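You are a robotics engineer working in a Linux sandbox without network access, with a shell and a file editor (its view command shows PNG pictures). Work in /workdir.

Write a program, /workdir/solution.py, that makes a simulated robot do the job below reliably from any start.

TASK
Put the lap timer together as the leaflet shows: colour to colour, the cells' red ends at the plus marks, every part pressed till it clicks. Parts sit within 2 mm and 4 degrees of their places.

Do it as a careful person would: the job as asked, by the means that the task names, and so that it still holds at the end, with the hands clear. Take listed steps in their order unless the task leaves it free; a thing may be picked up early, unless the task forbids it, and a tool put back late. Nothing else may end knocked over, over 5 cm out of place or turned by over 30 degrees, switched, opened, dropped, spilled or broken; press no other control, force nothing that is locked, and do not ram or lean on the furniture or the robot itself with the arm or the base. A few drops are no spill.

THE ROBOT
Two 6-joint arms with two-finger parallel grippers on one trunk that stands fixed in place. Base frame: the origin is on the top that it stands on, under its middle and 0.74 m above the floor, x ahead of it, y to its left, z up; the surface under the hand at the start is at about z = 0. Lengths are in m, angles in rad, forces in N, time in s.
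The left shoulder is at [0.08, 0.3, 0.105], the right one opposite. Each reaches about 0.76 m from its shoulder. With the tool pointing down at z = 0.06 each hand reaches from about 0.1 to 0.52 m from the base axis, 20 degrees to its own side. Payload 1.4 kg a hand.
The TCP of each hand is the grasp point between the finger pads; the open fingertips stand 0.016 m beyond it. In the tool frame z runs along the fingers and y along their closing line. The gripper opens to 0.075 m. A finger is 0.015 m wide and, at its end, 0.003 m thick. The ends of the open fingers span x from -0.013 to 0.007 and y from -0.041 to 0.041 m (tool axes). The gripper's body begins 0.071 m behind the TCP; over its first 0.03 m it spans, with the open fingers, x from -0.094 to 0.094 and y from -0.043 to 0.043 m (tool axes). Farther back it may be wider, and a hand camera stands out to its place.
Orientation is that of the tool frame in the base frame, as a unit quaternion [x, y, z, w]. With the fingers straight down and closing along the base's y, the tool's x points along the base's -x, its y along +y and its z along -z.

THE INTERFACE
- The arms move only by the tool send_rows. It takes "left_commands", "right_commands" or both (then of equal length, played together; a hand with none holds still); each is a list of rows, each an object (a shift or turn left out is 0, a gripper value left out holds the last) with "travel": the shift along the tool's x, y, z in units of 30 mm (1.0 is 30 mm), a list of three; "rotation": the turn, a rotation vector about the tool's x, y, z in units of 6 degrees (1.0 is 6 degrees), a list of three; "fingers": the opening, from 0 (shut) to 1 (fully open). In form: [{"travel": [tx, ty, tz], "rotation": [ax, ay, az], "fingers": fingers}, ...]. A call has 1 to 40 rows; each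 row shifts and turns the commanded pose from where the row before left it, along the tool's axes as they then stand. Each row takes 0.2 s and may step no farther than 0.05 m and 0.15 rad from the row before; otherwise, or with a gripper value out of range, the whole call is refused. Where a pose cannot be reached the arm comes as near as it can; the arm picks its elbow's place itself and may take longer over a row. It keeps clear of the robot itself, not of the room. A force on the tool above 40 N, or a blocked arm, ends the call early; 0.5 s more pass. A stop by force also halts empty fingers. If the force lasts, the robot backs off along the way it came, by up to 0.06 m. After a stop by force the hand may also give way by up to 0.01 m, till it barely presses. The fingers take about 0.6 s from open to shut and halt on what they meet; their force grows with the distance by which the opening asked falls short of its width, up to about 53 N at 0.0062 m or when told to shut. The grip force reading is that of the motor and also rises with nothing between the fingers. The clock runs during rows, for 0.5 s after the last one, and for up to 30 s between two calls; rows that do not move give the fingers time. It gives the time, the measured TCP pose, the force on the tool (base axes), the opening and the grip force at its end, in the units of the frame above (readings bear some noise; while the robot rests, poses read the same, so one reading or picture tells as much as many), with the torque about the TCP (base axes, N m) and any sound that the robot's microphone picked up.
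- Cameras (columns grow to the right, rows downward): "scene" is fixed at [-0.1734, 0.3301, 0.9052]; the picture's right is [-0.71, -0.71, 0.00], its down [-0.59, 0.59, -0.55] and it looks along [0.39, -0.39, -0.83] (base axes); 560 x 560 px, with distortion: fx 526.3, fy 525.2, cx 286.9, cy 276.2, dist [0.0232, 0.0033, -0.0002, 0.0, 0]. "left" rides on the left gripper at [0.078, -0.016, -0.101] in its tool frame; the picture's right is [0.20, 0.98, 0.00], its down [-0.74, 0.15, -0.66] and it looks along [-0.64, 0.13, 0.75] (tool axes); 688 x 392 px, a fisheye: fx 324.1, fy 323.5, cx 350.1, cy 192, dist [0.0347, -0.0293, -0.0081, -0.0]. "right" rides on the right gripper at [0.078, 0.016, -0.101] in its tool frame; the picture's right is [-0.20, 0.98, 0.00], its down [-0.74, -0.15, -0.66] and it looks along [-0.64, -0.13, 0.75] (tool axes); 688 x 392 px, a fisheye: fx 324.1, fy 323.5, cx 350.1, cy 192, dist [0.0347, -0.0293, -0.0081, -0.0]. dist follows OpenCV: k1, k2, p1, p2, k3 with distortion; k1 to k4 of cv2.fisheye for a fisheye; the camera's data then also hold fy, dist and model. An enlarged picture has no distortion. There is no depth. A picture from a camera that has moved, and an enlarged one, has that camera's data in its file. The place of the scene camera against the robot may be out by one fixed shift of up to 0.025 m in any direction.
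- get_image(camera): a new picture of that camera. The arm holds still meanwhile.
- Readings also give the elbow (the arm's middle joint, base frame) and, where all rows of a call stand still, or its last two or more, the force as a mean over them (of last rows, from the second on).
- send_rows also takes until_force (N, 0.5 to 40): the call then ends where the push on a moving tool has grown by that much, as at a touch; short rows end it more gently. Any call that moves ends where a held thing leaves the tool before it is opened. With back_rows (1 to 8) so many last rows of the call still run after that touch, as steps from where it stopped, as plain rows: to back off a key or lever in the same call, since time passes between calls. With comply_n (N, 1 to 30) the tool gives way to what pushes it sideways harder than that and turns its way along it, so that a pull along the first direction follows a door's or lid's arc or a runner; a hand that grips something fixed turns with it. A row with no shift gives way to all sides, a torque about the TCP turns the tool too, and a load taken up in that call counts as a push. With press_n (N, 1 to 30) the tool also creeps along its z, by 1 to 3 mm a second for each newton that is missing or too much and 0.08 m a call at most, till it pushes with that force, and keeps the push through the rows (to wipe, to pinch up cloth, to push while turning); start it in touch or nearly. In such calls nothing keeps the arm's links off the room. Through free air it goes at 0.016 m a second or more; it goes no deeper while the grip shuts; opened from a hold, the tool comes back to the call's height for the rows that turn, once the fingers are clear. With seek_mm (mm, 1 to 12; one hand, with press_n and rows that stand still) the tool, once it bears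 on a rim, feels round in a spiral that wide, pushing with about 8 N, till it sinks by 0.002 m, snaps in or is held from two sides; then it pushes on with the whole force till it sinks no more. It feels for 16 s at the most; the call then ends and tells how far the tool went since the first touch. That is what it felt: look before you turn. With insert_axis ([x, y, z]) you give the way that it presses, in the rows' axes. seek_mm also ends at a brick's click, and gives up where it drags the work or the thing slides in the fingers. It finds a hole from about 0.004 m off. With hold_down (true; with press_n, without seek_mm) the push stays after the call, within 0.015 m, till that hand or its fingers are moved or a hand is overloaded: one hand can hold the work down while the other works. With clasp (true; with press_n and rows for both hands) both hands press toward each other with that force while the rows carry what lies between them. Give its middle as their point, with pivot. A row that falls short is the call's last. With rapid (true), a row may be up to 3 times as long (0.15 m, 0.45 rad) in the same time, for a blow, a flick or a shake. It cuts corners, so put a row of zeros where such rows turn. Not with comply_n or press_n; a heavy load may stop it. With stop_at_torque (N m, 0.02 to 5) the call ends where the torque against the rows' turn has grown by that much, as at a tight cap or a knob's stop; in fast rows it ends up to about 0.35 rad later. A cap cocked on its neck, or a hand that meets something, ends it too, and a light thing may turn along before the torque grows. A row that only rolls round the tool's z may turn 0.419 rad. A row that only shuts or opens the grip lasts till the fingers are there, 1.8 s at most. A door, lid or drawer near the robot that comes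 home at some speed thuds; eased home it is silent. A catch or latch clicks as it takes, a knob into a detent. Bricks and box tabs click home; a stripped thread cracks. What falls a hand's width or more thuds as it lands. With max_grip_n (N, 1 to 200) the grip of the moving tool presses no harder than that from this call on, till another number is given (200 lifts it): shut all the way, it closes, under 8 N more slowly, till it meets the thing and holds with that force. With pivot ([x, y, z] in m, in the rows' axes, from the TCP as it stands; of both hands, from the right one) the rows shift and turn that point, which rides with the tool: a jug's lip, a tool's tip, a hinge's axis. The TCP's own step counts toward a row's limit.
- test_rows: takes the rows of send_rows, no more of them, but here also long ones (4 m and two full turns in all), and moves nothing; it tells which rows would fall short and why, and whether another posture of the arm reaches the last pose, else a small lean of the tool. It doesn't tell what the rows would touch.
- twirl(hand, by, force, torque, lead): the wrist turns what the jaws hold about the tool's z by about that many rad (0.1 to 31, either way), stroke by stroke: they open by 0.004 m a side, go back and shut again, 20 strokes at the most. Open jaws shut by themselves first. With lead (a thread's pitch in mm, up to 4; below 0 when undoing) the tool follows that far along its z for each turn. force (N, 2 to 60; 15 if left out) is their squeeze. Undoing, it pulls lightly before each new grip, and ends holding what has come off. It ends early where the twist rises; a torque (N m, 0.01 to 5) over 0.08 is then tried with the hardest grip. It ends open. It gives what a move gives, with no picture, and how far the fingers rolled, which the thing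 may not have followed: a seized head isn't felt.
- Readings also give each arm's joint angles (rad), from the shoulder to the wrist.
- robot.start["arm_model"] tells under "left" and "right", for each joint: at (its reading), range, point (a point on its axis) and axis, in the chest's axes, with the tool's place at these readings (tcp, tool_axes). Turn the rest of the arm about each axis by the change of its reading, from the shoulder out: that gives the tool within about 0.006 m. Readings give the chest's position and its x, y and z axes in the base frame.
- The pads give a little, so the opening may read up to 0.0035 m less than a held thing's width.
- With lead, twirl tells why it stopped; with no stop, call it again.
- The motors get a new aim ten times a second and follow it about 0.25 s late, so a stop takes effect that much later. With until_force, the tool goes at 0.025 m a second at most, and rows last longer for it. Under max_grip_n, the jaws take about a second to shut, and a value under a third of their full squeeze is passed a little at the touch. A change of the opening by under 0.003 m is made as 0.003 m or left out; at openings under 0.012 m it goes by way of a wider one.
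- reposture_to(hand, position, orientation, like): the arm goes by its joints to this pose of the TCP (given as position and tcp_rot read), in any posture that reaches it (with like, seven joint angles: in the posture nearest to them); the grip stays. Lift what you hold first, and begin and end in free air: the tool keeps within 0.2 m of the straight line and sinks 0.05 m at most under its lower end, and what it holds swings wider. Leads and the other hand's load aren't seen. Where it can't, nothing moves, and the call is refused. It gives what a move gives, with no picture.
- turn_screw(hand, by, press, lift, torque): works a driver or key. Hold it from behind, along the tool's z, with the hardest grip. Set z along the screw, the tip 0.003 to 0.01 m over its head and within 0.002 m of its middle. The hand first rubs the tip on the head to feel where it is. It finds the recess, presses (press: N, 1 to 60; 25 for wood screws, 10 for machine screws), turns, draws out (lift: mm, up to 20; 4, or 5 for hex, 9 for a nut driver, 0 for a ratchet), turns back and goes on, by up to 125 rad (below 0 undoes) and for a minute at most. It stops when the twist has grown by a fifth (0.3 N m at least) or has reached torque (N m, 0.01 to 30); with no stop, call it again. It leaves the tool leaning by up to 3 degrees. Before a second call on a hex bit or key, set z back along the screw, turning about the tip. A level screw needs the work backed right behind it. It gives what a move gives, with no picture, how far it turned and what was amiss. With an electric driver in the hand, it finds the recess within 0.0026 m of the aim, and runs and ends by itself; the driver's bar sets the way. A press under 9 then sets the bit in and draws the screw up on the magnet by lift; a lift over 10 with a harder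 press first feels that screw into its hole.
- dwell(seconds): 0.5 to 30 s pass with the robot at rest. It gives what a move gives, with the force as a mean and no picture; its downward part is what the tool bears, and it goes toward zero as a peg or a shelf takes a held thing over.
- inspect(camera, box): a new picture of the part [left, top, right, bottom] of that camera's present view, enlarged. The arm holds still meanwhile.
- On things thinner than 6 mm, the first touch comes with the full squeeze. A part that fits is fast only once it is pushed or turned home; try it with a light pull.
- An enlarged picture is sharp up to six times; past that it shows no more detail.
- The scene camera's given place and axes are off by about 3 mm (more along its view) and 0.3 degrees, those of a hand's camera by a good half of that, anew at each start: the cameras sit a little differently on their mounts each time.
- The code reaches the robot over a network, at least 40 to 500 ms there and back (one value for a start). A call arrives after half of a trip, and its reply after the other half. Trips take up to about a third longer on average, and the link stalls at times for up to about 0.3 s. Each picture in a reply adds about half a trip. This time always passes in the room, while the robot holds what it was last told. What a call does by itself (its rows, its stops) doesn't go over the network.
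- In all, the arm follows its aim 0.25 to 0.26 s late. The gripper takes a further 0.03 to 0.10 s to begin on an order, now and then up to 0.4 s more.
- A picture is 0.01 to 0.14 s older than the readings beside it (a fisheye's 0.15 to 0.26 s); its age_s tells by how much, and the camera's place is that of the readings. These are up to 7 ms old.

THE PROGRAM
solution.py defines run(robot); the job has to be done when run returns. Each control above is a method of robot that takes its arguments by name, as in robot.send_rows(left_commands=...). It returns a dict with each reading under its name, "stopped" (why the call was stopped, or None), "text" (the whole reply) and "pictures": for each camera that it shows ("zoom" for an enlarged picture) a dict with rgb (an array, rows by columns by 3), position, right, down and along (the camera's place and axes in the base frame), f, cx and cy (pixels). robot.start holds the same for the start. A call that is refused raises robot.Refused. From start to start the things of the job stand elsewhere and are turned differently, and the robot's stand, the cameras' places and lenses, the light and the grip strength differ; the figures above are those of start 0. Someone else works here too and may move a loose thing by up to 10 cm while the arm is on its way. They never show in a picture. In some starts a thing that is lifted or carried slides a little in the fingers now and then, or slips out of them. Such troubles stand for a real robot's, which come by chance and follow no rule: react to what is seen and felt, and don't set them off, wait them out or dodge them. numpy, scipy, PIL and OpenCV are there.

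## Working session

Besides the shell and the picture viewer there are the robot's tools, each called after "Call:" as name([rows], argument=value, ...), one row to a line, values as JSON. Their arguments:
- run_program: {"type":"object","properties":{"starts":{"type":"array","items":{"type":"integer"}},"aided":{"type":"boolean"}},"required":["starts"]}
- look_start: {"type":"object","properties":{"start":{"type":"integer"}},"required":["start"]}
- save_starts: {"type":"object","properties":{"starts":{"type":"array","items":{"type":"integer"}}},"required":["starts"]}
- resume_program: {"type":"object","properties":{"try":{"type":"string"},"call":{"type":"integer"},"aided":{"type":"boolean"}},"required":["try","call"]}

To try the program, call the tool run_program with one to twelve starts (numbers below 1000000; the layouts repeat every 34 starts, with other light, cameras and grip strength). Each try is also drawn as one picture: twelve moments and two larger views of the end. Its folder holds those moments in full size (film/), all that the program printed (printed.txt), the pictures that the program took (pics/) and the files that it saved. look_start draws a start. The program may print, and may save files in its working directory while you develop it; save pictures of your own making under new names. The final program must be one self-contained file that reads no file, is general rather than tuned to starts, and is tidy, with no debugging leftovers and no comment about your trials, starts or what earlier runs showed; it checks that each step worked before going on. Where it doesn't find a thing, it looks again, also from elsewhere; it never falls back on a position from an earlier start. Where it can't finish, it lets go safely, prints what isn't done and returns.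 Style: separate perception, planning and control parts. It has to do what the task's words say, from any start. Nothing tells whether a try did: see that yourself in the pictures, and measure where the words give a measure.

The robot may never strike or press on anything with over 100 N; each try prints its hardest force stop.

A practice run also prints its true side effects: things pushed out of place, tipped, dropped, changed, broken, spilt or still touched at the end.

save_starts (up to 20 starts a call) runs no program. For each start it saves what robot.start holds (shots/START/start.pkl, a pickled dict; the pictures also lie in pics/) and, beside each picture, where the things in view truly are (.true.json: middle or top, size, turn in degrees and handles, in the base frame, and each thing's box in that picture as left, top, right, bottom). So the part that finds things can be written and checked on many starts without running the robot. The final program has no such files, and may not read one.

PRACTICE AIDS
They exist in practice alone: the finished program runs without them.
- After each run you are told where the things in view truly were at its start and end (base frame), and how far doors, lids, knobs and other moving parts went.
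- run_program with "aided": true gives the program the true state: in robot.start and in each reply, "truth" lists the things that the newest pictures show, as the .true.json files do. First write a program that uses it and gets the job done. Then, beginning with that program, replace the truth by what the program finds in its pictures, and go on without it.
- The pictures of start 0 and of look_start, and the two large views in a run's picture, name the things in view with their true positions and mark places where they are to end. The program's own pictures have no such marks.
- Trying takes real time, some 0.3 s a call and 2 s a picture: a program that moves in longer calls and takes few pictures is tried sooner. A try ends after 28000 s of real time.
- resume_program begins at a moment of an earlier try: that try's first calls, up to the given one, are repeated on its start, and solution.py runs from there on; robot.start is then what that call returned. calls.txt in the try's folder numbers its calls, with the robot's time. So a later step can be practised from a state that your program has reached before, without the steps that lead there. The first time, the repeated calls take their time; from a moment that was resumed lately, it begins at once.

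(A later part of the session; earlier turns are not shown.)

Call:
run_program(starts=[5,7,11,14], aided=true)

```text
start 5: the program ran to its end; ended at 413 s after 163 calls; force stops 0; side effects: none; picture: runs/014_start5/film.png
truly, at the start (base frame, m): red receiver middle [0.2, 0.093, 0.011], turned -61.0 degrees; yellow receiver middle [0.178, 0.233, 0.011], turned -107.0 degrees; green receiver middle [0.443, 0.046, 0.011], turned 9.0 degrees; blue receiver middle [0.101, -0.082, 0.011], turned -3.0 degrees; purple cell middle [0.196, -0.383, 0.009], turned -154.0 degrees; purple cell middle [0.318, -0.519, 0.009], turned -94.0 degrees; processor module middle [0.447, -0.247, 0.014], turned 56.0 degrees; grey timer lid middle [0.511, -0.513, 0.024], turned -59.0 degrees; red stub aerial middle [0.317, 0.048, 0.008], turned -179.0 degrees; yellow stub aerial middle [0.457, -0.002, 0.008], turned 18.0 degrees; green stub aerial middle [0.111, -0.134, 0.008], turned 159.0 degrees; blue stub aerial middle [0.328, 0.192, 0.008], turned -163.0 degrees; orange menu knob middle [0.191, -0.617, 0.008], turned 30.0 degrees; cell rest middle [0.289, -0.409, 0.004], turned -94.0 degrees; timer base middle [0.3, -0.17, 0.016], turned -90.0 degrees; peg block middle [0.38, 0.082, 0.011], turned -90.0 degrees
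truly, at the end (base frame, m): red receiver middle [0.2, 0.093, 0.011], turned -61.0 degrees; yellow receiver middle [0.178, 0.233, 0.011], turned -107.0 degrees; green receiver middle [0.443, 0.046, 0.011], turned 9.0 degrees; blue receiver middle [0.101, -0.082, 0.011], turned -3.0 degrees; purple cell middle [0.196, -0.383, 0.009], turned -154.0 degrees; purple cell middle [0.318, -0.519, 0.009], turned -94.0 degrees; processor module middle [0.447, -0.247, 0.014], turned 56.0 degrees; grey timer lid middle [0.511, -0.513, 0.024], turned -59.0 degrees; red stub aerial middle [0.317, 0.048, 0.008], turned -179.0 degrees; yellow stub aerial middle [0.457, -0.002, 0.008], turned 18.0 degrees; green stub aerial middle [0.111, -0.134, 0.008], turned 159.0 degrees; blue stub aerial middle [0.328, 0.192, 0.008], turned -163.0 degrees; orange menu knob middle [0.191, -0.617, 0.008], turned 30.0 degrees; cell rest middle [0.289, -0.409, 0.004], turned -94.0 degrees; timer base middle [0.3, -0.17, 0.016], turned -90.0 degrees; peg block middle [0.38, 0.082, 0.011], turned -90.0 degrees
RESULT [-0.07 -0.78  0.74  0.45] [ 0.302 -0.17 ] [array([ 0.603, -0.113])]

start 7: the program ran to its end; ended at 395 s after 170 calls; force stops 0; side effects: none; picture: runs/014_start7/film.png
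truly, at the start (base frame, m): red receiver middle [0.489, 0.487, 0.011], turned -89.0 degrees; yellow receiver middle [0.317, 0.345, 0.011], turned -140.0 degrees; green receiver middle [0.406, 0.182, 0.011], turned -44.0 degrees; blue receiver middle [0.406, 0.242, 0.011], turned 136.0 degrees; purple cell middle [0.29, -0.077, 0.009], turned 125.0 degrees; purple cell middle [0.147, -0.018, 0.013], turned -118.0 degrees; processor module middle [0.199, -0.182, 0.014], turned -76.0 degrees; grey timer lid middle [0.443, -0.242, 0.024], turned -16.0 degrees; red stub aerial middle [0.48, 0.15, 0.008], turned 56.0 degrees; yellow stub aerial middle [0.466, 0.398, 0.008], turned 111.0 degrees; green stub aerial middle [0.423, 0.127, 0.008], turned -15.0 degrees; blue stub aerial middle [0.315, 0.279, 0.008], turned -53.0 degrees; orange menu knob middle [0.236, -0.301, 0.008], turned -40.0 degrees; peg block middle [0.38, 0.385, 0.011], turned -90.0 degrees; timer base middle [0.3, 0.13, 0.016], turned -90.0 degrees; leaflet middle [0.609, 0.147, 0.133], turned -90.0 degrees
truly, at the end (base frame, m): red receiver middle [0.489, 0.487, 0.011], turned -89.0 degrees; yellow receiver middle [0.317, 0.345, 0.011], turned -140.0 degrees; green receiver middle [0.406, 0.182, 0.011], turned -44.0 degrees; blue receiver middle [0.406, 0.242, 0.011], turned 136.0 degrees; purple cell middle [0.29, -0.077, 0.009], turned 125.0 degrees; grey timer lid middle [0.443, -0.242, 0.024], turned -16.0 degrees; red stub aerial middle [0.48, 0.15, 0.008], turned 56.0 degrees; yellow stub aerial middle [0.466, 0.398, 0.008], turned 111.0 degrees; green stub aerial middle [0.423, 0.127, 0.008], turned -15.0 degrees; blue stub aerial middle [0.315, 0.279, 0.008], turned -53.0 degrees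; orange menu knob middle [0.236, -0.301, 0.008], turned -40.0 degrees; peg block middle [0.38, 0.385, 0.011], turned -90.0 degrees; cell rest middle [0.125, -0.006, 0.004], turned -118.0 degrees; timer base middle [0.3, 0.13, 0.016], turned -90.0 degrees
RESULT [-0.08 -0.49  0.75  0.75] [0.3   0.131] [array([0.609, 0.149])]

start 11: the program ran to its end; ended at 353 s after 146 calls; force stops 0; side effects: none; picture: runs/014_start11/film.png
truly, at the start (base frame, m): red receiver middle [0.405, -0.014, 0.011], turned -88.0 degrees; yellow receiver middle [0.09, -0.084, 0.011], turned 80.0 degrees; green receiver middle [0.393, 0.205, 0.011], turned -89.0 degrees; blue receiver middle [0.193, 0.039, 0.011], turned 77.0 degrees; purple cell middle [-0.035, -0.289, 0.009], turned 113.0 degrees; processor module middle [0.116, -0.168, 0.014], turned -45.0 degrees; grey timer lid middle [0.415, -0.441, 0.024], turned -50.0 degrees; red stub aerial middle [0.346, -0.139, 0.008], turned -12.0 degrees; yellow stub aerial middle [0.161, 0.148, 0.008], turned -144.0 degrees; green stub aerial middle [0.406, 0.1, 0.008], turned 116.0 degrees; blue stub aerial middle [0.397, -0.11, 0.008], turned -179.0 degrees; orange menu knob middle [0.195, -0.542, 0.008], turned -44.0 degrees; peg block middle [0.33, 0.135, 0.011], turned -90.0 degrees; cell rest middle [0.207, -0.31, 0.004], turned -90.0 degrees; timer base middle [0.25, -0.12, 0.016], turned -90.0 degrees; leaflet middle [0.564, -0.081, 0.133], turned -92.0 degrees
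truly, at the end (base frame, m): red receiver middle [0.405, -0.014, 0.011], turned -88.0 degrees; yellow receiver middle [0.09, -0.084, 0.011], turned 80.0 degrees; green receiver middle [0.393, 0.205, 0.011], turned -89.0 degrees; blue receiver middle [0.193, 0.039, 0.011], turned 77.0 degrees; purple cell middle [-0.035, -0.289, 0.009], turned 113.0 degrees; purple cell middle [0.171, -0.444, 0.009], turned -103.0 degrees; processor module middle [0.116, -0.168, 0.014], turned -45.0 degrees; grey timer lid middle [0.415, -0.441, 0.024], turned -50.0 degrees; red stub aerial middle [0.346, -0.139, 0.008], turned -12.0 degrees; yellow stub aerial middle [0.161, 0.148, 0.008], turned -144.0 degrees; green stub aerial middle [0.406, 0.1, 0.008], turned 116.0 degrees; blue stub aerial middle [0.397, -0.11, 0.008], turned -179.0 degrees; orange menu knob middle [0.195, -0.542, 0.008], turned -44.0 degrees; peg block middle [0.33, 0.135, 0.011], turned -90.0 degrees; leaflet middle [0.564, -0.081, 0.133], turned -92.0 degrees; cell rest middle [0.207, -0.31, 0.004], turned -90.0 degrees
RESULT [-0.12 -0.73  0.68  0.48] [ 0.249 -0.119] [array([ 0.564, -0.082])]

start 14: the program ran to its end; ended at 363 s after 166 calls; force stops 0; side effects: none; picture: runs/014_start14/film.png
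truly, at the start (base frame, m): red receiver middle [0.361, 0.007, 0.011], turned -3.0 degrees; yellow receiver middle [0.173, -0.244, 0.011], turned 179.0 degrees; green receiver middle [0.119, -0.012, 0.011], turned -94.0 degrees; blue receiver middle [0.45, -0.078, 0.011], turned -63.0 degrees; purple cell middle [0.158, -0.337, 0.013], turned -110.0 degrees; purple cell middle [0.288, -0.469, 0.009], turned 33.0 degrees; processor module middle [0.075, -0.468, 0.014], turned 54.0 degrees; grey timer lid middle [0.46, -0.509, 0.024], turned 6.0 degrees; red stub aerial middle [0.278, 0.194, 0.008], turned 110.0 degrees; yellow stub aerial middle [0.273, 0.055, 0.008], turned 127.0 degrees; green stub aerial middle [0.416, 0.088, 0.016], turned 7.0 degrees; blue stub aerial middle [0.477, 0.052, 0.008], turned -2.0 degrees; orange menu knob middle [0.185, -0.473, 0.008], turned 112.0 degrees; peg block middle [0.396, 0.149, 0.011], turned -108.0 degrees; cell rest middle [0.183, -0.346, 0.004], turned -110.0 degrees; timer base middle [0.3, -0.17, 0.016], turned -90.0 degrees
truly, at the end (base frame, m): red receiver middle [0.361, 0.007, 0.011], turned -3.0 degrees; yellow receiver middle [0.173, -0.244, 0.011], turned 179.0 degrees; green receiver middle [0.119, -0.012, 0.011], turned -94.0 degrees; blue receiver middle [0.45, -0.078, 0.011], turned -63.0 degrees; purple cell middle [0.158, -0.337, 0.013], turned -110.0 degrees; purple cell middle [0.288, -0.469, 0.009], turned 33.0 degrees; processor module middle [0.075, -0.468, 0.014], turned 54.0 degrees; grey timer lid middle [0.46, -0.509, 0.024], turned 6.0 degrees; red stub aerial middle [0.278, 0.194, 0.008], turned 110.0 degrees; yellow stub aerial middle [0.273, 0.055, 0.008], turned 127.0 degrees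; green stub aerial middle [0.416, 0.088, 0.016], turned 7.0 degrees; blue stub aerial middle [0.477, 0.052, 0.008], turned -2.0 degrees; peg block middle [0.396, 0.149, 0.011], turned -108.0 degrees
RESULT [-0.08 -0.78  0.74  0.45] [ 0.308 -0.167] [array([ 0.623, -0.098])]
```

```bash
cd /workdir/runs; for s in 5 7 11 14; do cat 014_start$s/log.txt | cut -c1-230; done
```

```text
[5] find_base scene cpu 1 7.5
[15]    test_rows: left hand would fall short: row 35.. (row 35: the arm would meet the other arm; short by 0.009 m and 0.157 rad; no clear posture reaches the last pose from here; it does with the tool turned by [0.0, 
[16]    test_rows: left hand would fall short: row 36.. (row 36: the arm would meet the other arm; short by 0.008 m and 0.157 rad; no clear posture reaches the last pose from here; it does with the tool turned by [0.0, 
[17]    test_rows: left hand would fall short: row 35.. (row 35: the arm would meet the other arm; short by 0.007 m and 0.122 rad; no clear posture reaches the last pose from here; it does with the tool turned by [0.0, 
[18]    test_rows: left hand would fall short: row 39, 40 (row 39: the arm would meet the other arm; short by 0.013 m and 0.035 rad; no clear posture reaches the last pose from here; it does with the tool turned by [0.0
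[19]    test_rows: left hand would fall short: row 39, 40 (row 39: the arm would meet the other arm; short by 0.008 m and 0.052 rad; no clear posture reaches the last pose from here; it does with the tool turned by [0.0
[20]    test_rows: left hand would fall short: row 37.. (row 37: the arm would meet the other arm; short by 0.007 m and 0.017 rad; no clear posture reaches the last pose from here; it does with the tool turned by [0.0, 
[60] find_leaflet None cpu 48 166.7
[163] sweep None cpu 74 412.6
[163] RESULT [-0.07 -0.78  0.74  0.45] [ 0.302 -0.17 ] [array([ 0.603, -0.113])]
[8] find_base left cpu 2 12.2
[57] find_leaflet None cpu 48 147.7
[170] sweep None cpu 73 394.9
[170] RESULT [-0.08 -0.49  0.75  0.75] [0.3   0.131] [array([0.609, 0.149])]
[5] find_base scene cpu 1 6.5
[53] find_leaflet None cpu 43 141.2
[146] sweep None cpu 70 352.7
[146] RESULT [-0.12 -0.73  0.68  0.48] [ 0.249 -0.119] [array([ 0.564, -0.082])]
[5] find_base scene cpu 1 6.8
[15]    test_rows: left hand would fall short: row 38, 39, 40 (row 38: the arm would meet the other arm; short by 0.016 m and 0.035 rad; no clear posture reaches the last pose from here; it does with the tool turned by 
[16]    test_rows: left hand would fall short: row 39, 40 (row 39: the arm would meet the other arm; short by 0.006 m and 0.122 rad; no clear posture reaches the last pose from here; it does with the tool turned by [0.0
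[17]    test_rows: left hand would fall short: row 38, 39, 40 (row 38: the arm would meet the other arm; short by 0.015 m and 0.035 rad; no clear posture reaches the last pose from here; it does with the tool turned by 
[18]    test_rows: left hand would fall short: row 40 (row 40: the arm would meet the other arm; short by 0.01 m and 0.07 rad; no clear posture reaches the last pose from here; it does with the tool turned by [0.0, -0.2
[19]    test_rows: left hand would fall short: row 40 (row 40: the arm would meet the other arm; short by 0.007 m and 0.017 rad; no clear posture reaches the last pose from here; it does with the tool turned by [0.0, -0
[20]    test_rows: left hand would fall short: row 40 (row 40: the arm would meet the other arm; short by 0.018 m and 0.052 rad; no clear posture reaches the last pose from here; it does with the tool turned by [0.0, -0
[60] find_leaflet None cpu 46 145.8
[166] sweep None cpu 74 363.1
[166] RESULT [-0.08 -0.78  0.74  0.45] [ 0.308 -0.167] [array([ 0.623, -0.098])]
```

```bash
cd /workdir && ls && wc -l src/*.py dev/*.py && cat build.py && cat src/a_geometry.py src/b_things.py
```

```text
build.py
dev
mont.py
pics
runs
shots
solution.py
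src
start0
t2.py
tru.py
tru.txt
v
   283 src/a_geometry.py
   160 src/b_things.py
   111 src/c_arms.py
   274 src/d_vision.py
   145 src/e_finding.py
    55 src/f_calibration.py
    55 src/g_bench.py
   177 src/h_space.py
   131 src/k_control.py
   120 src/m_worker.py
    73 src/n_survey.py
    19 dev/bshapes.py
    13 dev/c1.py
    50 dev/eng.py
    11 dev/f1.py
    17 dev/f2.py
    11 dev/f3.py
    42 dev/f4.py
    19 dev/g1.py
    30 dev/geo.py
    83 dev/lib0.py
    42 dev/p1.py
    26 dev/p2.py
    22 dev/pshapes.py
    13 dev/r1.py
    31 dev/rec.py
    10 dev/t1.py
    12 dev/t2.py
    12 dev/t3.py
    11 dev/t4.py
    17 dev/t5.py
     5 dev/t6.py
    22 dev/t_self.py
    32 dev/t_self2.py
    26 dev/util.py
     9 dev/v8.py
    23 dev/x12.py
    10 dev/x13.py
     5 dev/x_common.py
  2207 total
import sys,glob
s=''.join(open(f).read().rstrip('\n')+'\n' for f in sorted(glob.glob('/workdir/src/[a-z]_*.py')))
for extra in sys.argv[1:]: s+='\n\n'+open(f'/workdir/dev/{extra}.py').read()
open('/workdir/solution.py','w').write(s);compile(s,'solution.py','exec');print(len(s.splitlines()),'lines')
import functools
import itertools

import cv2
import numpy as np
from scipy.optimize import least_squares
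from scipy.spatial import ConvexHull
from scipy.spatial.transform import Rotation

cv2.setNumThreads(1)

MM = 1e-3
DEG = np.pi / 180
X, Y, Z = np.eye(3)


# ======================================================================================
# Geometry: poses are 4 x 4 matrices, lengths are in m unless a name or note says mm
# ======================================================================================

def turn(vector):
    return cv2.Rodrigues(np.asarray(vector, float))[0]


def turn_vector(rotation):
    return Rotation.from_matrix(rotation[:3, :3]).as_rotvec()


def pose_of(rotation=np.eye(3), position=(0, 0, 0)):
    pose = np.eye(4)
    pose[:3, :3], pose[:3, 3] = rotation, position
    return pose


def shift(vector):
    return pose_of(position=vector)


def spin(vector):
    return pose_of(turn(vector))


def flat_pose(x, y, angle):
    return pose_of(turn(angle * Z), (x, y, 0))


def inverse(poses):
    result = np.zeros(np.shape(poses))
    result[..., :3, :3] = np.swapaxes(poses[..., :3, :3], -1, -2)
    result[..., :3, 3:] = -result[..., :3, :3] @ poses[..., :3, 3:]
    result[..., 3, 3] = 1
    return result


def carry(poses, points):
    """Points (one, or an array of them) as placed by a pose or by each of many poses."""
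    points = np.asarray(points, float)
    origin = poses[..., :3, 3] if points.ndim == 1 else poses[..., None, :3, 3]
    return points @ np.swapaxes(poses[..., :3, :3], -1, -2) + origin


def spins(axis, angles):
    """Poses that turn by each of these angles about the x (0), y (1) or z (2) axis."""
    poses = np.zeros(np.shape(angles) + (4, 4)) + np.eye(4)
    i, j = (axis + 1) % 3, (axis + 2) % 3
    poses[..., i, i] = poses[..., j, j] = np.cos(angles)
    poses[..., j, i] = np.sin(angles)
    poses[..., i, j] = -poses[..., j, i]
    return poses


def raised(poses, height):
    return shift(height * Z) @ poses


def evenly(count):
    return np.arange(count) * 2 * np.pi / count


def unit(vectors):
    vectors = np.asarray(vectors, float)
    return vectors / np.maximum(np.linalg.norm(vectors, axis=-1, keepdims=True), 1e-12)


def length(vector):
    return float(np.linalg.norm(vector))


def nudged(pose, twist):
    """The pose shifted by twist[:3] and turned about its own origin by twist[3:] (outer axes)."""
    return pose_of(turn(twist[3:]) @ pose[:3, :3], pose[:3, 3] + twist[:3])


def difference(pose, reference):
    """The twist that takes the reference to the pose."""
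    return np.r_[pose[:3, 3] - reference[:3, 3], turn_vector(pose[:3, :3] @ reference[:3, :3].T)]


def turn_between(a, b):
    """The least turn, as a vector, that takes direction a to direction b."""
    axis = np.cross(a, b)
    return unit(axis) * np.arctan2(length(axis), np.dot(a, b))


def angle_between(a, b):
    return length(turn_between(a, b))


def frame_from(z_axis, x_hint):
    z_axis = unit(z_axis)
    y_axis = unit(np.cross(z_axis, x_hint))
    return np.stack([np.cross(y_axis, z_axis), y_axis, z_axis], -1)


def between(start, end, share):
    return nudged(start, share * difference(end, start))


def gaps_to_segment(points, start, end):
    """Distances from points to a segment; all three may be arrays of matching shape."""
    span, offset = end - start, points - start
    along = np.clip(np.sum(offset * span, -1) / np.maximum(np.sum(span * span, -1), 1e-12), 0, 1)
    return np.linalg.norm(offset - along[..., None] * span, axis=-1)


def heading(vector):
    return float(np.arctan2(vector[1], vector[0]))


def wrapped(angle):
    return (angle + np.pi) % (2 * np.pi) - np.pi


# name: hue and half its spread (degrees), least and most saturation, least and most brightness
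COLOURS = {
    "red": (0, 13, 0.45, 2.0, 0.12, 2.0),
    "orange": (22, 9, 0.66, 2.0, 0.15, 2.0),
    "yellow": (51, 14, 0.56, 2.0, 0.12, 2.0),
    "green": (130, 28, 0.35, 2.0, 0.08, 2.0),
    "blue": (214, 18, 0.45, 2.0, 0.10, 2.0),
    "purple": (268, 22, 0.30, 2.0, 0.12, 2.0),
    "navy": (218, 25, 0.25, 2.0, 0.04, 2.0),
    "brass": (42, 14, 0.55, 2.0, 0.08, 2.0),
    "board": (135, 55, -1.0, 2.0, 0.06, 2.0),
    "black": (0, 999, -1.0, 2.0, -1.0, 0.36),
    "white": (0, 999, -1.0, 0.25, 0.25, 2.0),
    "grey": (0, 999, -1.0, 0.26, 0.12, 2.0),
    "wood": (33, 10, 0.26, 0.60, 0.15, 2.0),
    "steel": (0, 999, -1.0, 2.0, -1.0, 2.0),
    "any": (0, 999, -1.0, 2.0, -1.0, 2.0),
}
COLOUR_INDEX = {name: i for i, name in enumerate(COLOURS)}
COLOUR_TABLE = np.array(list(COLOURS.values()), np.float32)
BLACK, GREY, WOOD, STEEL, ANY = (COLOUR_INDEX[name] for name in ("black", "grey", "wood", "steel", "any"))


class Solid:
    """A convex piece of one colour. Its edges are sought in pictures only if it is `traced`."""

    def __init__(self, colour, points, traced=True, bevel=0.0, creases=False):
        self.colour, self.traced, self.bevel, self.creases = colour, traced, bevel * MM, creases
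        self.points = np.asarray(points, float) * MM
        self.profile = None
        hull = ConvexHull(self.points)
        self.planes = hull.equations[np.unique(hull.equations.round(6), axis=0, return_index=True)[1]]
        self.edges = []
        for face, neighbours in enumerate(hull.neighbors):
            for corner, other in enumerate(neighbours):
                normals = hull.equations[[face, other], :3]
                if face < other and normals[0] @ normals[1] < 0.999:
                    self.edges.append([*self.points[np.delete(hull.simplices[face], corner)], *normals])


def block(colour, xs, ys, zs, **options):
    """A box between these bounds (mm)."""
    return Solid(colour, list(itertools.product(xs, ys, zs)), **options)


def rod(colour, radii, zs, at=(0, 0), **options):
    """A cylinder or cone along z (mm)."""
    radii = np.broadcast_to(radii, 2)
    solid = Solid(colour, [(at[0] + 1.01 * r * np.cos(a), at[1] + 1.01 * r * np.sin(a), z)
                           for r, z in zip(radii, zs) for a in evenly(16)], **options)
    solid.profile, solid.edges = np.r_[at, radii, zs] * MM, []
    return solid


class Shape:
    """A rigid thing made of solids."""

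    def __init__(self, solids):
        self.solids = solids
        self.points = np.vstack([s.points for s in solids])
        self.middle = (self.points.min(0) + self.points.max(0)) / 2
        self.radius = float(np.linalg.norm(self.points - self.middle, axis=1).max())
        self.planes = np.vstack([s.planes for s in solids])
        self.starts = np.cumsum([0] + [len(s.planes) for s in solids[:-1]])
        self.colours = np.array([COLOUR_INDEX[s.colour] for s in solids])
        owned = [(i, e) for i, s in enumerate(solids) if s.traced for e in s.edges]
        self.edge_owner = np.array([i for i, _ in owned], int)
        self.edges = np.array([e for _, e in owned]).reshape(-1, 4, 3)

    def cast(self, eye, rays):
        """Distance to the first solid along each ray from the eye, and which solid that is."""
        depth, which = np.full(len(rays), np.inf), np.full(len(rays), -1)
        offset = self.middle - eye
        near = np.linalg.norm(np.cross(unit(rays), offset), axis=1) < self.radius
        if near.any():
            slope = (self.planes[:, :3] @ rays[near].T).astype(np.float32)
            slope[slope == 0] = 1e-9
            t = -(self.planes[:, :3] @ eye + self.planes[:, 3]).astype(np.float32)[:, None] / slope
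            enter = np.maximum.reduceat(np.where(slope < 0, t, -np.inf), self.starts)
            leave = np.minimum.reduceat(np.where(slope > 0, t, np.inf), self.starts)
            enter[(enter >= leave) | (enter <= 0)] = np.inf
            depth[near], which[near] = enter.min(0), enter.argmin(0)
        return depth, np.where(np.isfinite(depth), which, -1)

    def tints(self, pose, eye, rays, depth, which):
        """The colours that rays meet. Steel is grey where it mirrors the room above, else of any colour."""
        colours = self.colours[which]
        for index in np.flatnonzero(self.colours == STEEL):
            hit, planes = which == index, self.solids[index].planes
            spots = carry(inverse(pose), eye + rays[hit] * depth[hit, None])
            normals = planes[np.argmax(spots @ planes[:, :3].T + planes[:, 3], axis=1), :3] @ pose[:3, :3].T
            rising = rays[hit, 2] - 2 * np.sum(rays[hit] * normals, 1) * normals[:, 2]
            colours[hit] = np.where(rising > 0.15, GREY, ANY)
        return colours

    def contour(self, eye, spacing):
        """Points on the edges that may show from the eye, their directions, owners and crease flags."""
        found = []
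        if len(self.edges):
            a, b, n1, n2 = self.edges.transpose(1, 0, 2)
            facing = (np.sum(n1 * (eye - a), 1) > 0).astype(int) + (np.sum(n2 * (eye - a), 1) > 0)
            wanted = np.array([s.creases for s in self.solids])[self.edge_owner]
            keep = (facing == 1) | ((facing == 2) & wanted)
            seen = np.linalg.norm(np.cross(b - a, unit(a - eye)), axis=1)
            counts = np.where(keep, np.round(seen / spacing), 0).astype(int)
            e = np.repeat(np.arange(len(a)), counts)
            along = (np.arange(len(e)) - (np.cumsum(counts) - counts)[e] + 1) / (counts[e] + 1)
            points, tangents = a[e] + along[:, None] * (b - a)[e], unit(b - a)[e]
            outward = (n1 + n2)[e]
            graze = unit(np.cross(tangents, points - eye))
            graze *= np.sign(np.sum(graze * outward, 1))[:, None]
            graze = np.where((facing[e] == 1)[:, None], graze, unit(outward))
            bevel = np.array([s.bevel for s in self.solids])[self.edge_owner[e], None]
            found.append((points + bevel * (graze - outward), tangents, self.edge_owner[e], facing[e] == 2))
        for index, solid in enumerate(self.solids):
            if solid.traced and solid.profile is not None:
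                points, tangents = rod_contour(solid, eye, spacing)
                found.append((points, tangents, np.full(len(points), index), np.zeros(len(points), bool)))
        return [np.concatenate(column) for column in zip(*found)]


def rod_contour(solid, eye, spacing):
    """The two flanks of a rod and the parts of its rims that border its outline."""
    x, y, r0, r1, z0, z1 = solid.profile
    local = eye - (x, y, 0)
    taper = (r1 - r0) / (z1 - z0)
    reach = r0 + taper * (local[2] - z0)
    points, tangents = [np.zeros((0, 3))], [np.zeros((0, 3))]
    if abs(reach) < length(local[:2]):
        for side in (-1, 1):
            a = heading(local) + side * np.arccos(reach / length(local[:2]))
            radial = np.array([np.cos(a), np.sin(a), 0])
            ends = np.array([r0 * radial + z0 * Z, r1 * radial + z1 * Z])
            count = int(round(length(np.cross(ends[1] - ends[0], unit(local))) / spacing))
            points.append(ends[0] + np.outer(np.arange(1, count + 1) / (count + 1), ends[1] - ends[0]))
            tangents.append(np.tile(unit(ends[1] - ends[0]), (count, 1)))
    for r, z, cap in ((r0, z0, -Z), (r1, z1, Z)):
        a = evenly(max(8, int(2 * np.pi * r / spacing)))
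        radial = np.column_stack([np.cos(a), np.sin(a), 0 * a])
        rim, tangent = r * radial + z * Z, np.cross(Z, radial)
        graze = unit(np.cross(tangent, rim - local))
        graze *= np.sign(np.sum(graze * (radial + cap), 1))[:, None]
        keep = (radial @ local > reach) != ((local[2] - z) * cap[2] > 0)
        if solid.creases:
            keep |= radial @ local > reach
        points.append((rim + solid.bevel * (graze - radial - cap))[keep])
        tangents.append(tangent[keep])
    return np.vstack(points) + (x, y, 0), np.vstack(tangents)


# ======================================================================================
# The things of the job (mm). The timer's axes: x along it from red to blue, y from the
# cells toward the receivers, z up. A part's own axes are the timer's when it is seated.
# ======================================================================================

SOCKET_X = {"red": -72, "yellow": -24, "green": 24, "blue": 72}
HOLDER_X = (-62, 62)
PLATE, FLOOR, RIM, LID_HEIGHT = 10.0, 13.0, 19.3, 30.0
FAR_ROW, NEAR_ROW, PIN_ROW, SHAFT_ROW = 34, -34, 42, -28


def timer_base():
    def mark(colour, x, half_x, half_y):
        return block(colour, (x - half_x, x + half_x), (-54.2 - half_y, -54.2 + half_y), (FLOOR, FLOOR + 0.1))

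    solids = [block("black", (-105, 105), (-66, 66), (0, PLATE), bevel=2),
              block("board", (-101.4, 101.4), (-62.4, 62.4), (PLATE, FLOOR)),
              block("white", (-17.4, 17.4), (NEAR_ROW - 21.4, NEAR_ROW + 21.4), (FLOOR, RIM))]
    for colour, x in SOCKET_X.items():
        solids.append(block(colour, (x - 14.4, x + 14.4), (FAR_ROW - 20.4, FAR_ROW + 20.4), (FLOOR, RIM)))
    for x in HOLDER_X:
        solids += [mark("red", x + 26, 5.2, 1.3), mark("red", x + 26, 1.3, 5.2), mark("white", x - 26, 5.2, 1.3),
                   block("black", (x - 36, x + 36), (NEAR_ROW - 9.6, NEAR_ROW + 9.6), (FLOOR, FLOOR + 1))]
        for end in (-1, 1):
            solids.append(block("black", (x + 33 * end, x + 36 * end), (NEAR_ROW - 12.2, NEAR_ROW + 12.2),
                                (FLOOR, 27.8)))
            solids += [block("black", (x + 22 * end, x + 33 * end), (NEAR_ROW + 9.6 * k, NEAR_ROW + 12.2 * k),
                             (FLOOR, 23.9)) for k in (-1, 1)]
    return Shape(solids)


def leaflet_stand():
    def sheet(colour, half_width, low, high, front, back, **options):
        up, behind = np.array([0, 0.5, 0.866]), np.array([0, 0.866, -0.5])
        return Solid(colour, [(x, -96.5, 2) + s * up + t * behind for x in (-half_width, half_width)
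                              for s in (low, high) for t in (front, back)], **options)

    return Shape([sheet("white", 210, 0, 304, 0, 3), sheet("any", 204, 6, 298, -0.1, 0, traced=False),
                  block("grey", (-210, 210), (-94, 96.5), (0, 2), traced=False)])


BASE, LEAFLET = timer_base(), leaflet_stand()
PEG_BLOCK = Shape([block("wood", (-105, 105), (-20, 20), (0, 8), creases=True),
                   *(rod("wood", 3, (8, 22), (x, 0)) for x in SOCKET_X.values())])
CELL_REST = Shape([block("wood", (-40, 40), (-46, 46), (0, 8), creases=True)])

PINCH = np.array([2, 0, 10]) * MM  # the point of the tool that is brought to a part's grip point


class Grip:
    """The tool's pose in a part's axes, the width that it spans, and whether it may seat the part."""

    def __init__(self, pose, width, seats):
        self.pose, self.width, self.seats = pose, width, seats


def grips(closing, point, width, leans, seats=False):
    """Grips across one axis; they come from the part's top, leaning about that axis by these degrees."""
    found = []
    for lean, flip in itertools.product(leans, (1, -1)):
        along = turn(lean * DEG * closing) @ -Z
        rotation = frame_from(along, np.cross(flip * closing, along))
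        found.append(Grip(pose_of(rotation, np.array(point) * MM - rotation @ PINCH), width * MM, seats))
    return found


class Kind:
    """A sort of part: its shape, tell-tale colours, ways to lie (its upward axis) and grips.

    It may be set down in the first `placings` ways, and let go up to `topple` degrees short of them.
    `entry` is how far above its seat it first meets the timer (mm)."""

    def __init__(self, name, solids, keys, ups, grips, entry, placings=1, topple=0, round=False):
        self.name, self.shape, self.keys, self.grips = name, Shape(solids), keys, grips
        self.entry, self.placings, self.topple, self.round = entry * MM, placings, topple, round
        self.rests = [self.lying(unit(up)) for up in ups]

    def lying(self, up):
        """The pose in which it rests on the table with this axis upward and its middle over the origin."""
        rotation = turn(turn_between(up, Z) if up[2] > -0.999 else np.pi * X)
        middle = rotation @ self.shape.middle
        return pose_of(rotation, (-middle[0], -middle[1], -(self.shape.points @ rotation[2]).min()))


ALL_ROUND, FROM_ABOVE = range(-170, 181, 10), range(-20, 21, 10)


def receiver(colour):
    solids = [block(colour, (-11, 11), (-17, 17), (0, 22), bevel=1, creases=True),
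              rod("brass", 3, (22, 42), (0, 8), bevel=2), rod("brass", 4, (22, 24), (0, 8), traced=False),
              block("any", (-7, 7), (-14, -1), (22, 22.1), traced=False)]
    return Kind(f"{colour} receiver", solids, [colour], [Z, X, -X, Y, -Y],
                grips(X, (0, 0, 15), 22, FROM_ABOVE, True) + grips(Y, (0, 0, 15), 34, FROM_ABOVE, True)
                + grips(Y, (0, 0, 11), 34, ALL_ROUND) + grips(X, (0, 0, 11), 22, ALL_ROUND),
                entry=RIM - FLOOR, placings=3, topple=20)


def aerial(colour):
    solids = [rod("black", 6.9, (0, 16), bevel=0.3), rod(colour, 6.9, (16, 22)), rod("black", (6.9, 4.8), (22, 29)),
              rod("black", 4.8, (29, 48)), rod(colour, (5.5, 9), (48, 51)), rod(colour, 9, (51, 66), bevel=2.5)]
    return Kind(f"{colour} aerial", solids, [colour], [X + 0.04 * Z, Z, -Z],
                grips(Y, (0, 0, 57), 18, range(0, 71, 5), True) + grips(Y, (0, 0, 57), 18, range(80, 181, 10))
                + grips(Y, (0, 0, 14), 14, range(70, 131, 10)), entry=14, round=True)


def lid():
    top = LID_HEIGHT
    solids = [block("grey", (-105, 105), (-66, 66), (0, top), bevel=1, creases=True),
              block("black", (-31.6, 31.6), (-6.6, 6.6), (top, 47.8), bevel=2),
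              rod("any", 4, (top, top + 0.15), (0, SHAFT_ROW))]
    for colour, x in SOCKET_X.items():
        solids += [rod(colour, 12.75, (top, top + 0.05), (x, PIN_ROW)), rod("grey", 8, (top, top + 0.1), (x, PIN_ROW)),
                   rod("any", 4, (top, top + 0.15), (x, PIN_ROW))]
    solids += [block("any", (x - 32, x + 32), (-58, -22), (top, top + 0.1), traced=False) for x in (-64, 64)]
    return Kind("lid", solids, [], [Z], grips(Y, (0, 0, 40), 13, range(-30, 31, 10), True), entry=20)


RECEIVERS = {colour: receiver(colour) for colour in SOCKET_X}
AERIALS = {colour: aerial(colour) for colour in SOCKET_X}
LID = lid()
CELL = Kind("cell", [rod("purple", 9.05, (-32.5, 21.2), bevel=0.8), rod("red", 9.05, (21.2, 32), bevel=0.8)],
            ["purple"], [X, Z, -Z],
            [grip for z in (0, -9, 9) for grip in grips(Y, (0, 0, z), 18, range(60, 121, 10), True)]
            + [grip for z in (-22, 22) for grip in grips(Y, (0, 0, z), 18, range(0, 181, 15))],
            entry=14, topple=20, round=True)
PROCESSOR = Kind("processor",
                 [block("steel", (-13.7, 13.7), (-17.7, 17.7), (2, 18.6), bevel=0.6, creases=True),
                  block("navy", (-14, 14), (-18, 18), (0, 2), bevel=0.2),
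                  rod("steel", 3, (20.8, 40), (0, 6), traced=False), rod("black", 4.2, (18.6, 20.8), (0, 6))],
                 ["grey", "navy"], [Z, X, -X, Y, -Y],
                 grips(X, (0, 0, 14.5), 28, FROM_ABOVE, True) + grips(Y, (0, 0, 14.5), 36, FROM_ABOVE, True)
                 + grips(Y, (0, 0, 11), 36, ALL_ROUND) + grips(X, (0, 0, 11), 28, ALL_ROUND),
                 entry=RIM - FLOOR, placings=3, topple=20)
KNOB = Kind("knob", [rod("orange", 11, (0, 15.8), bevel=1.2, creases=True),
                     rod("black", 3.4, (-0.1, 0), traced=False)],
            ["orange"], [Z, X, -Z], grips(Y, (0, 0, 10), 22, range(0, 31, 10), True)
            + grips(Y, (0, 0, 8), 22, range(40, 181, 10)), entry=12, placings=2, topple=20, round=True)
SMALL_KINDS = [CELL, KNOB, *RECEIVERS.values(), *AERIALS.values(), PROCESSOR]


class Part:
    """One part of the timer: its seat in the timer's axes, and what is known of its whereabouts."""

    def __init__(self, kind, x, y, z, rotation=np.eye(3)):
        self.kind, self.seat = kind, pose_of(rotation, np.array([x, y, z]) * MM)
        self.pose = None
        self.state = "loose"  # then "held", "placed" (on its seat but not yet home) and "seated"


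def leaflet_steps():
    """The leaflet's steps in their order; each is a list of parts."""
    deck = PLATE + LID_HEIGHT + 1
    return [[Part(RECEIVERS[colour], x, FAR_ROW, FLOOR) for colour, x in SOCKET_X.items()],
            [Part(CELL, x, NEAR_ROW, FLOOR + 10, turn(Y * np.pi / 2)) for x in HOLDER_X],
            [Part(PROCESSOR, 0, NEAR_ROW, FLOOR)],
            [Part(LID, 0, 0, PLATE)],
            [Part(AERIALS[colour], x, PIN_ROW, deck) for colour, x in SOCKET_X.items()],
            [Part(KNOB, 0, SHAFT_ROW, deck)]]
```

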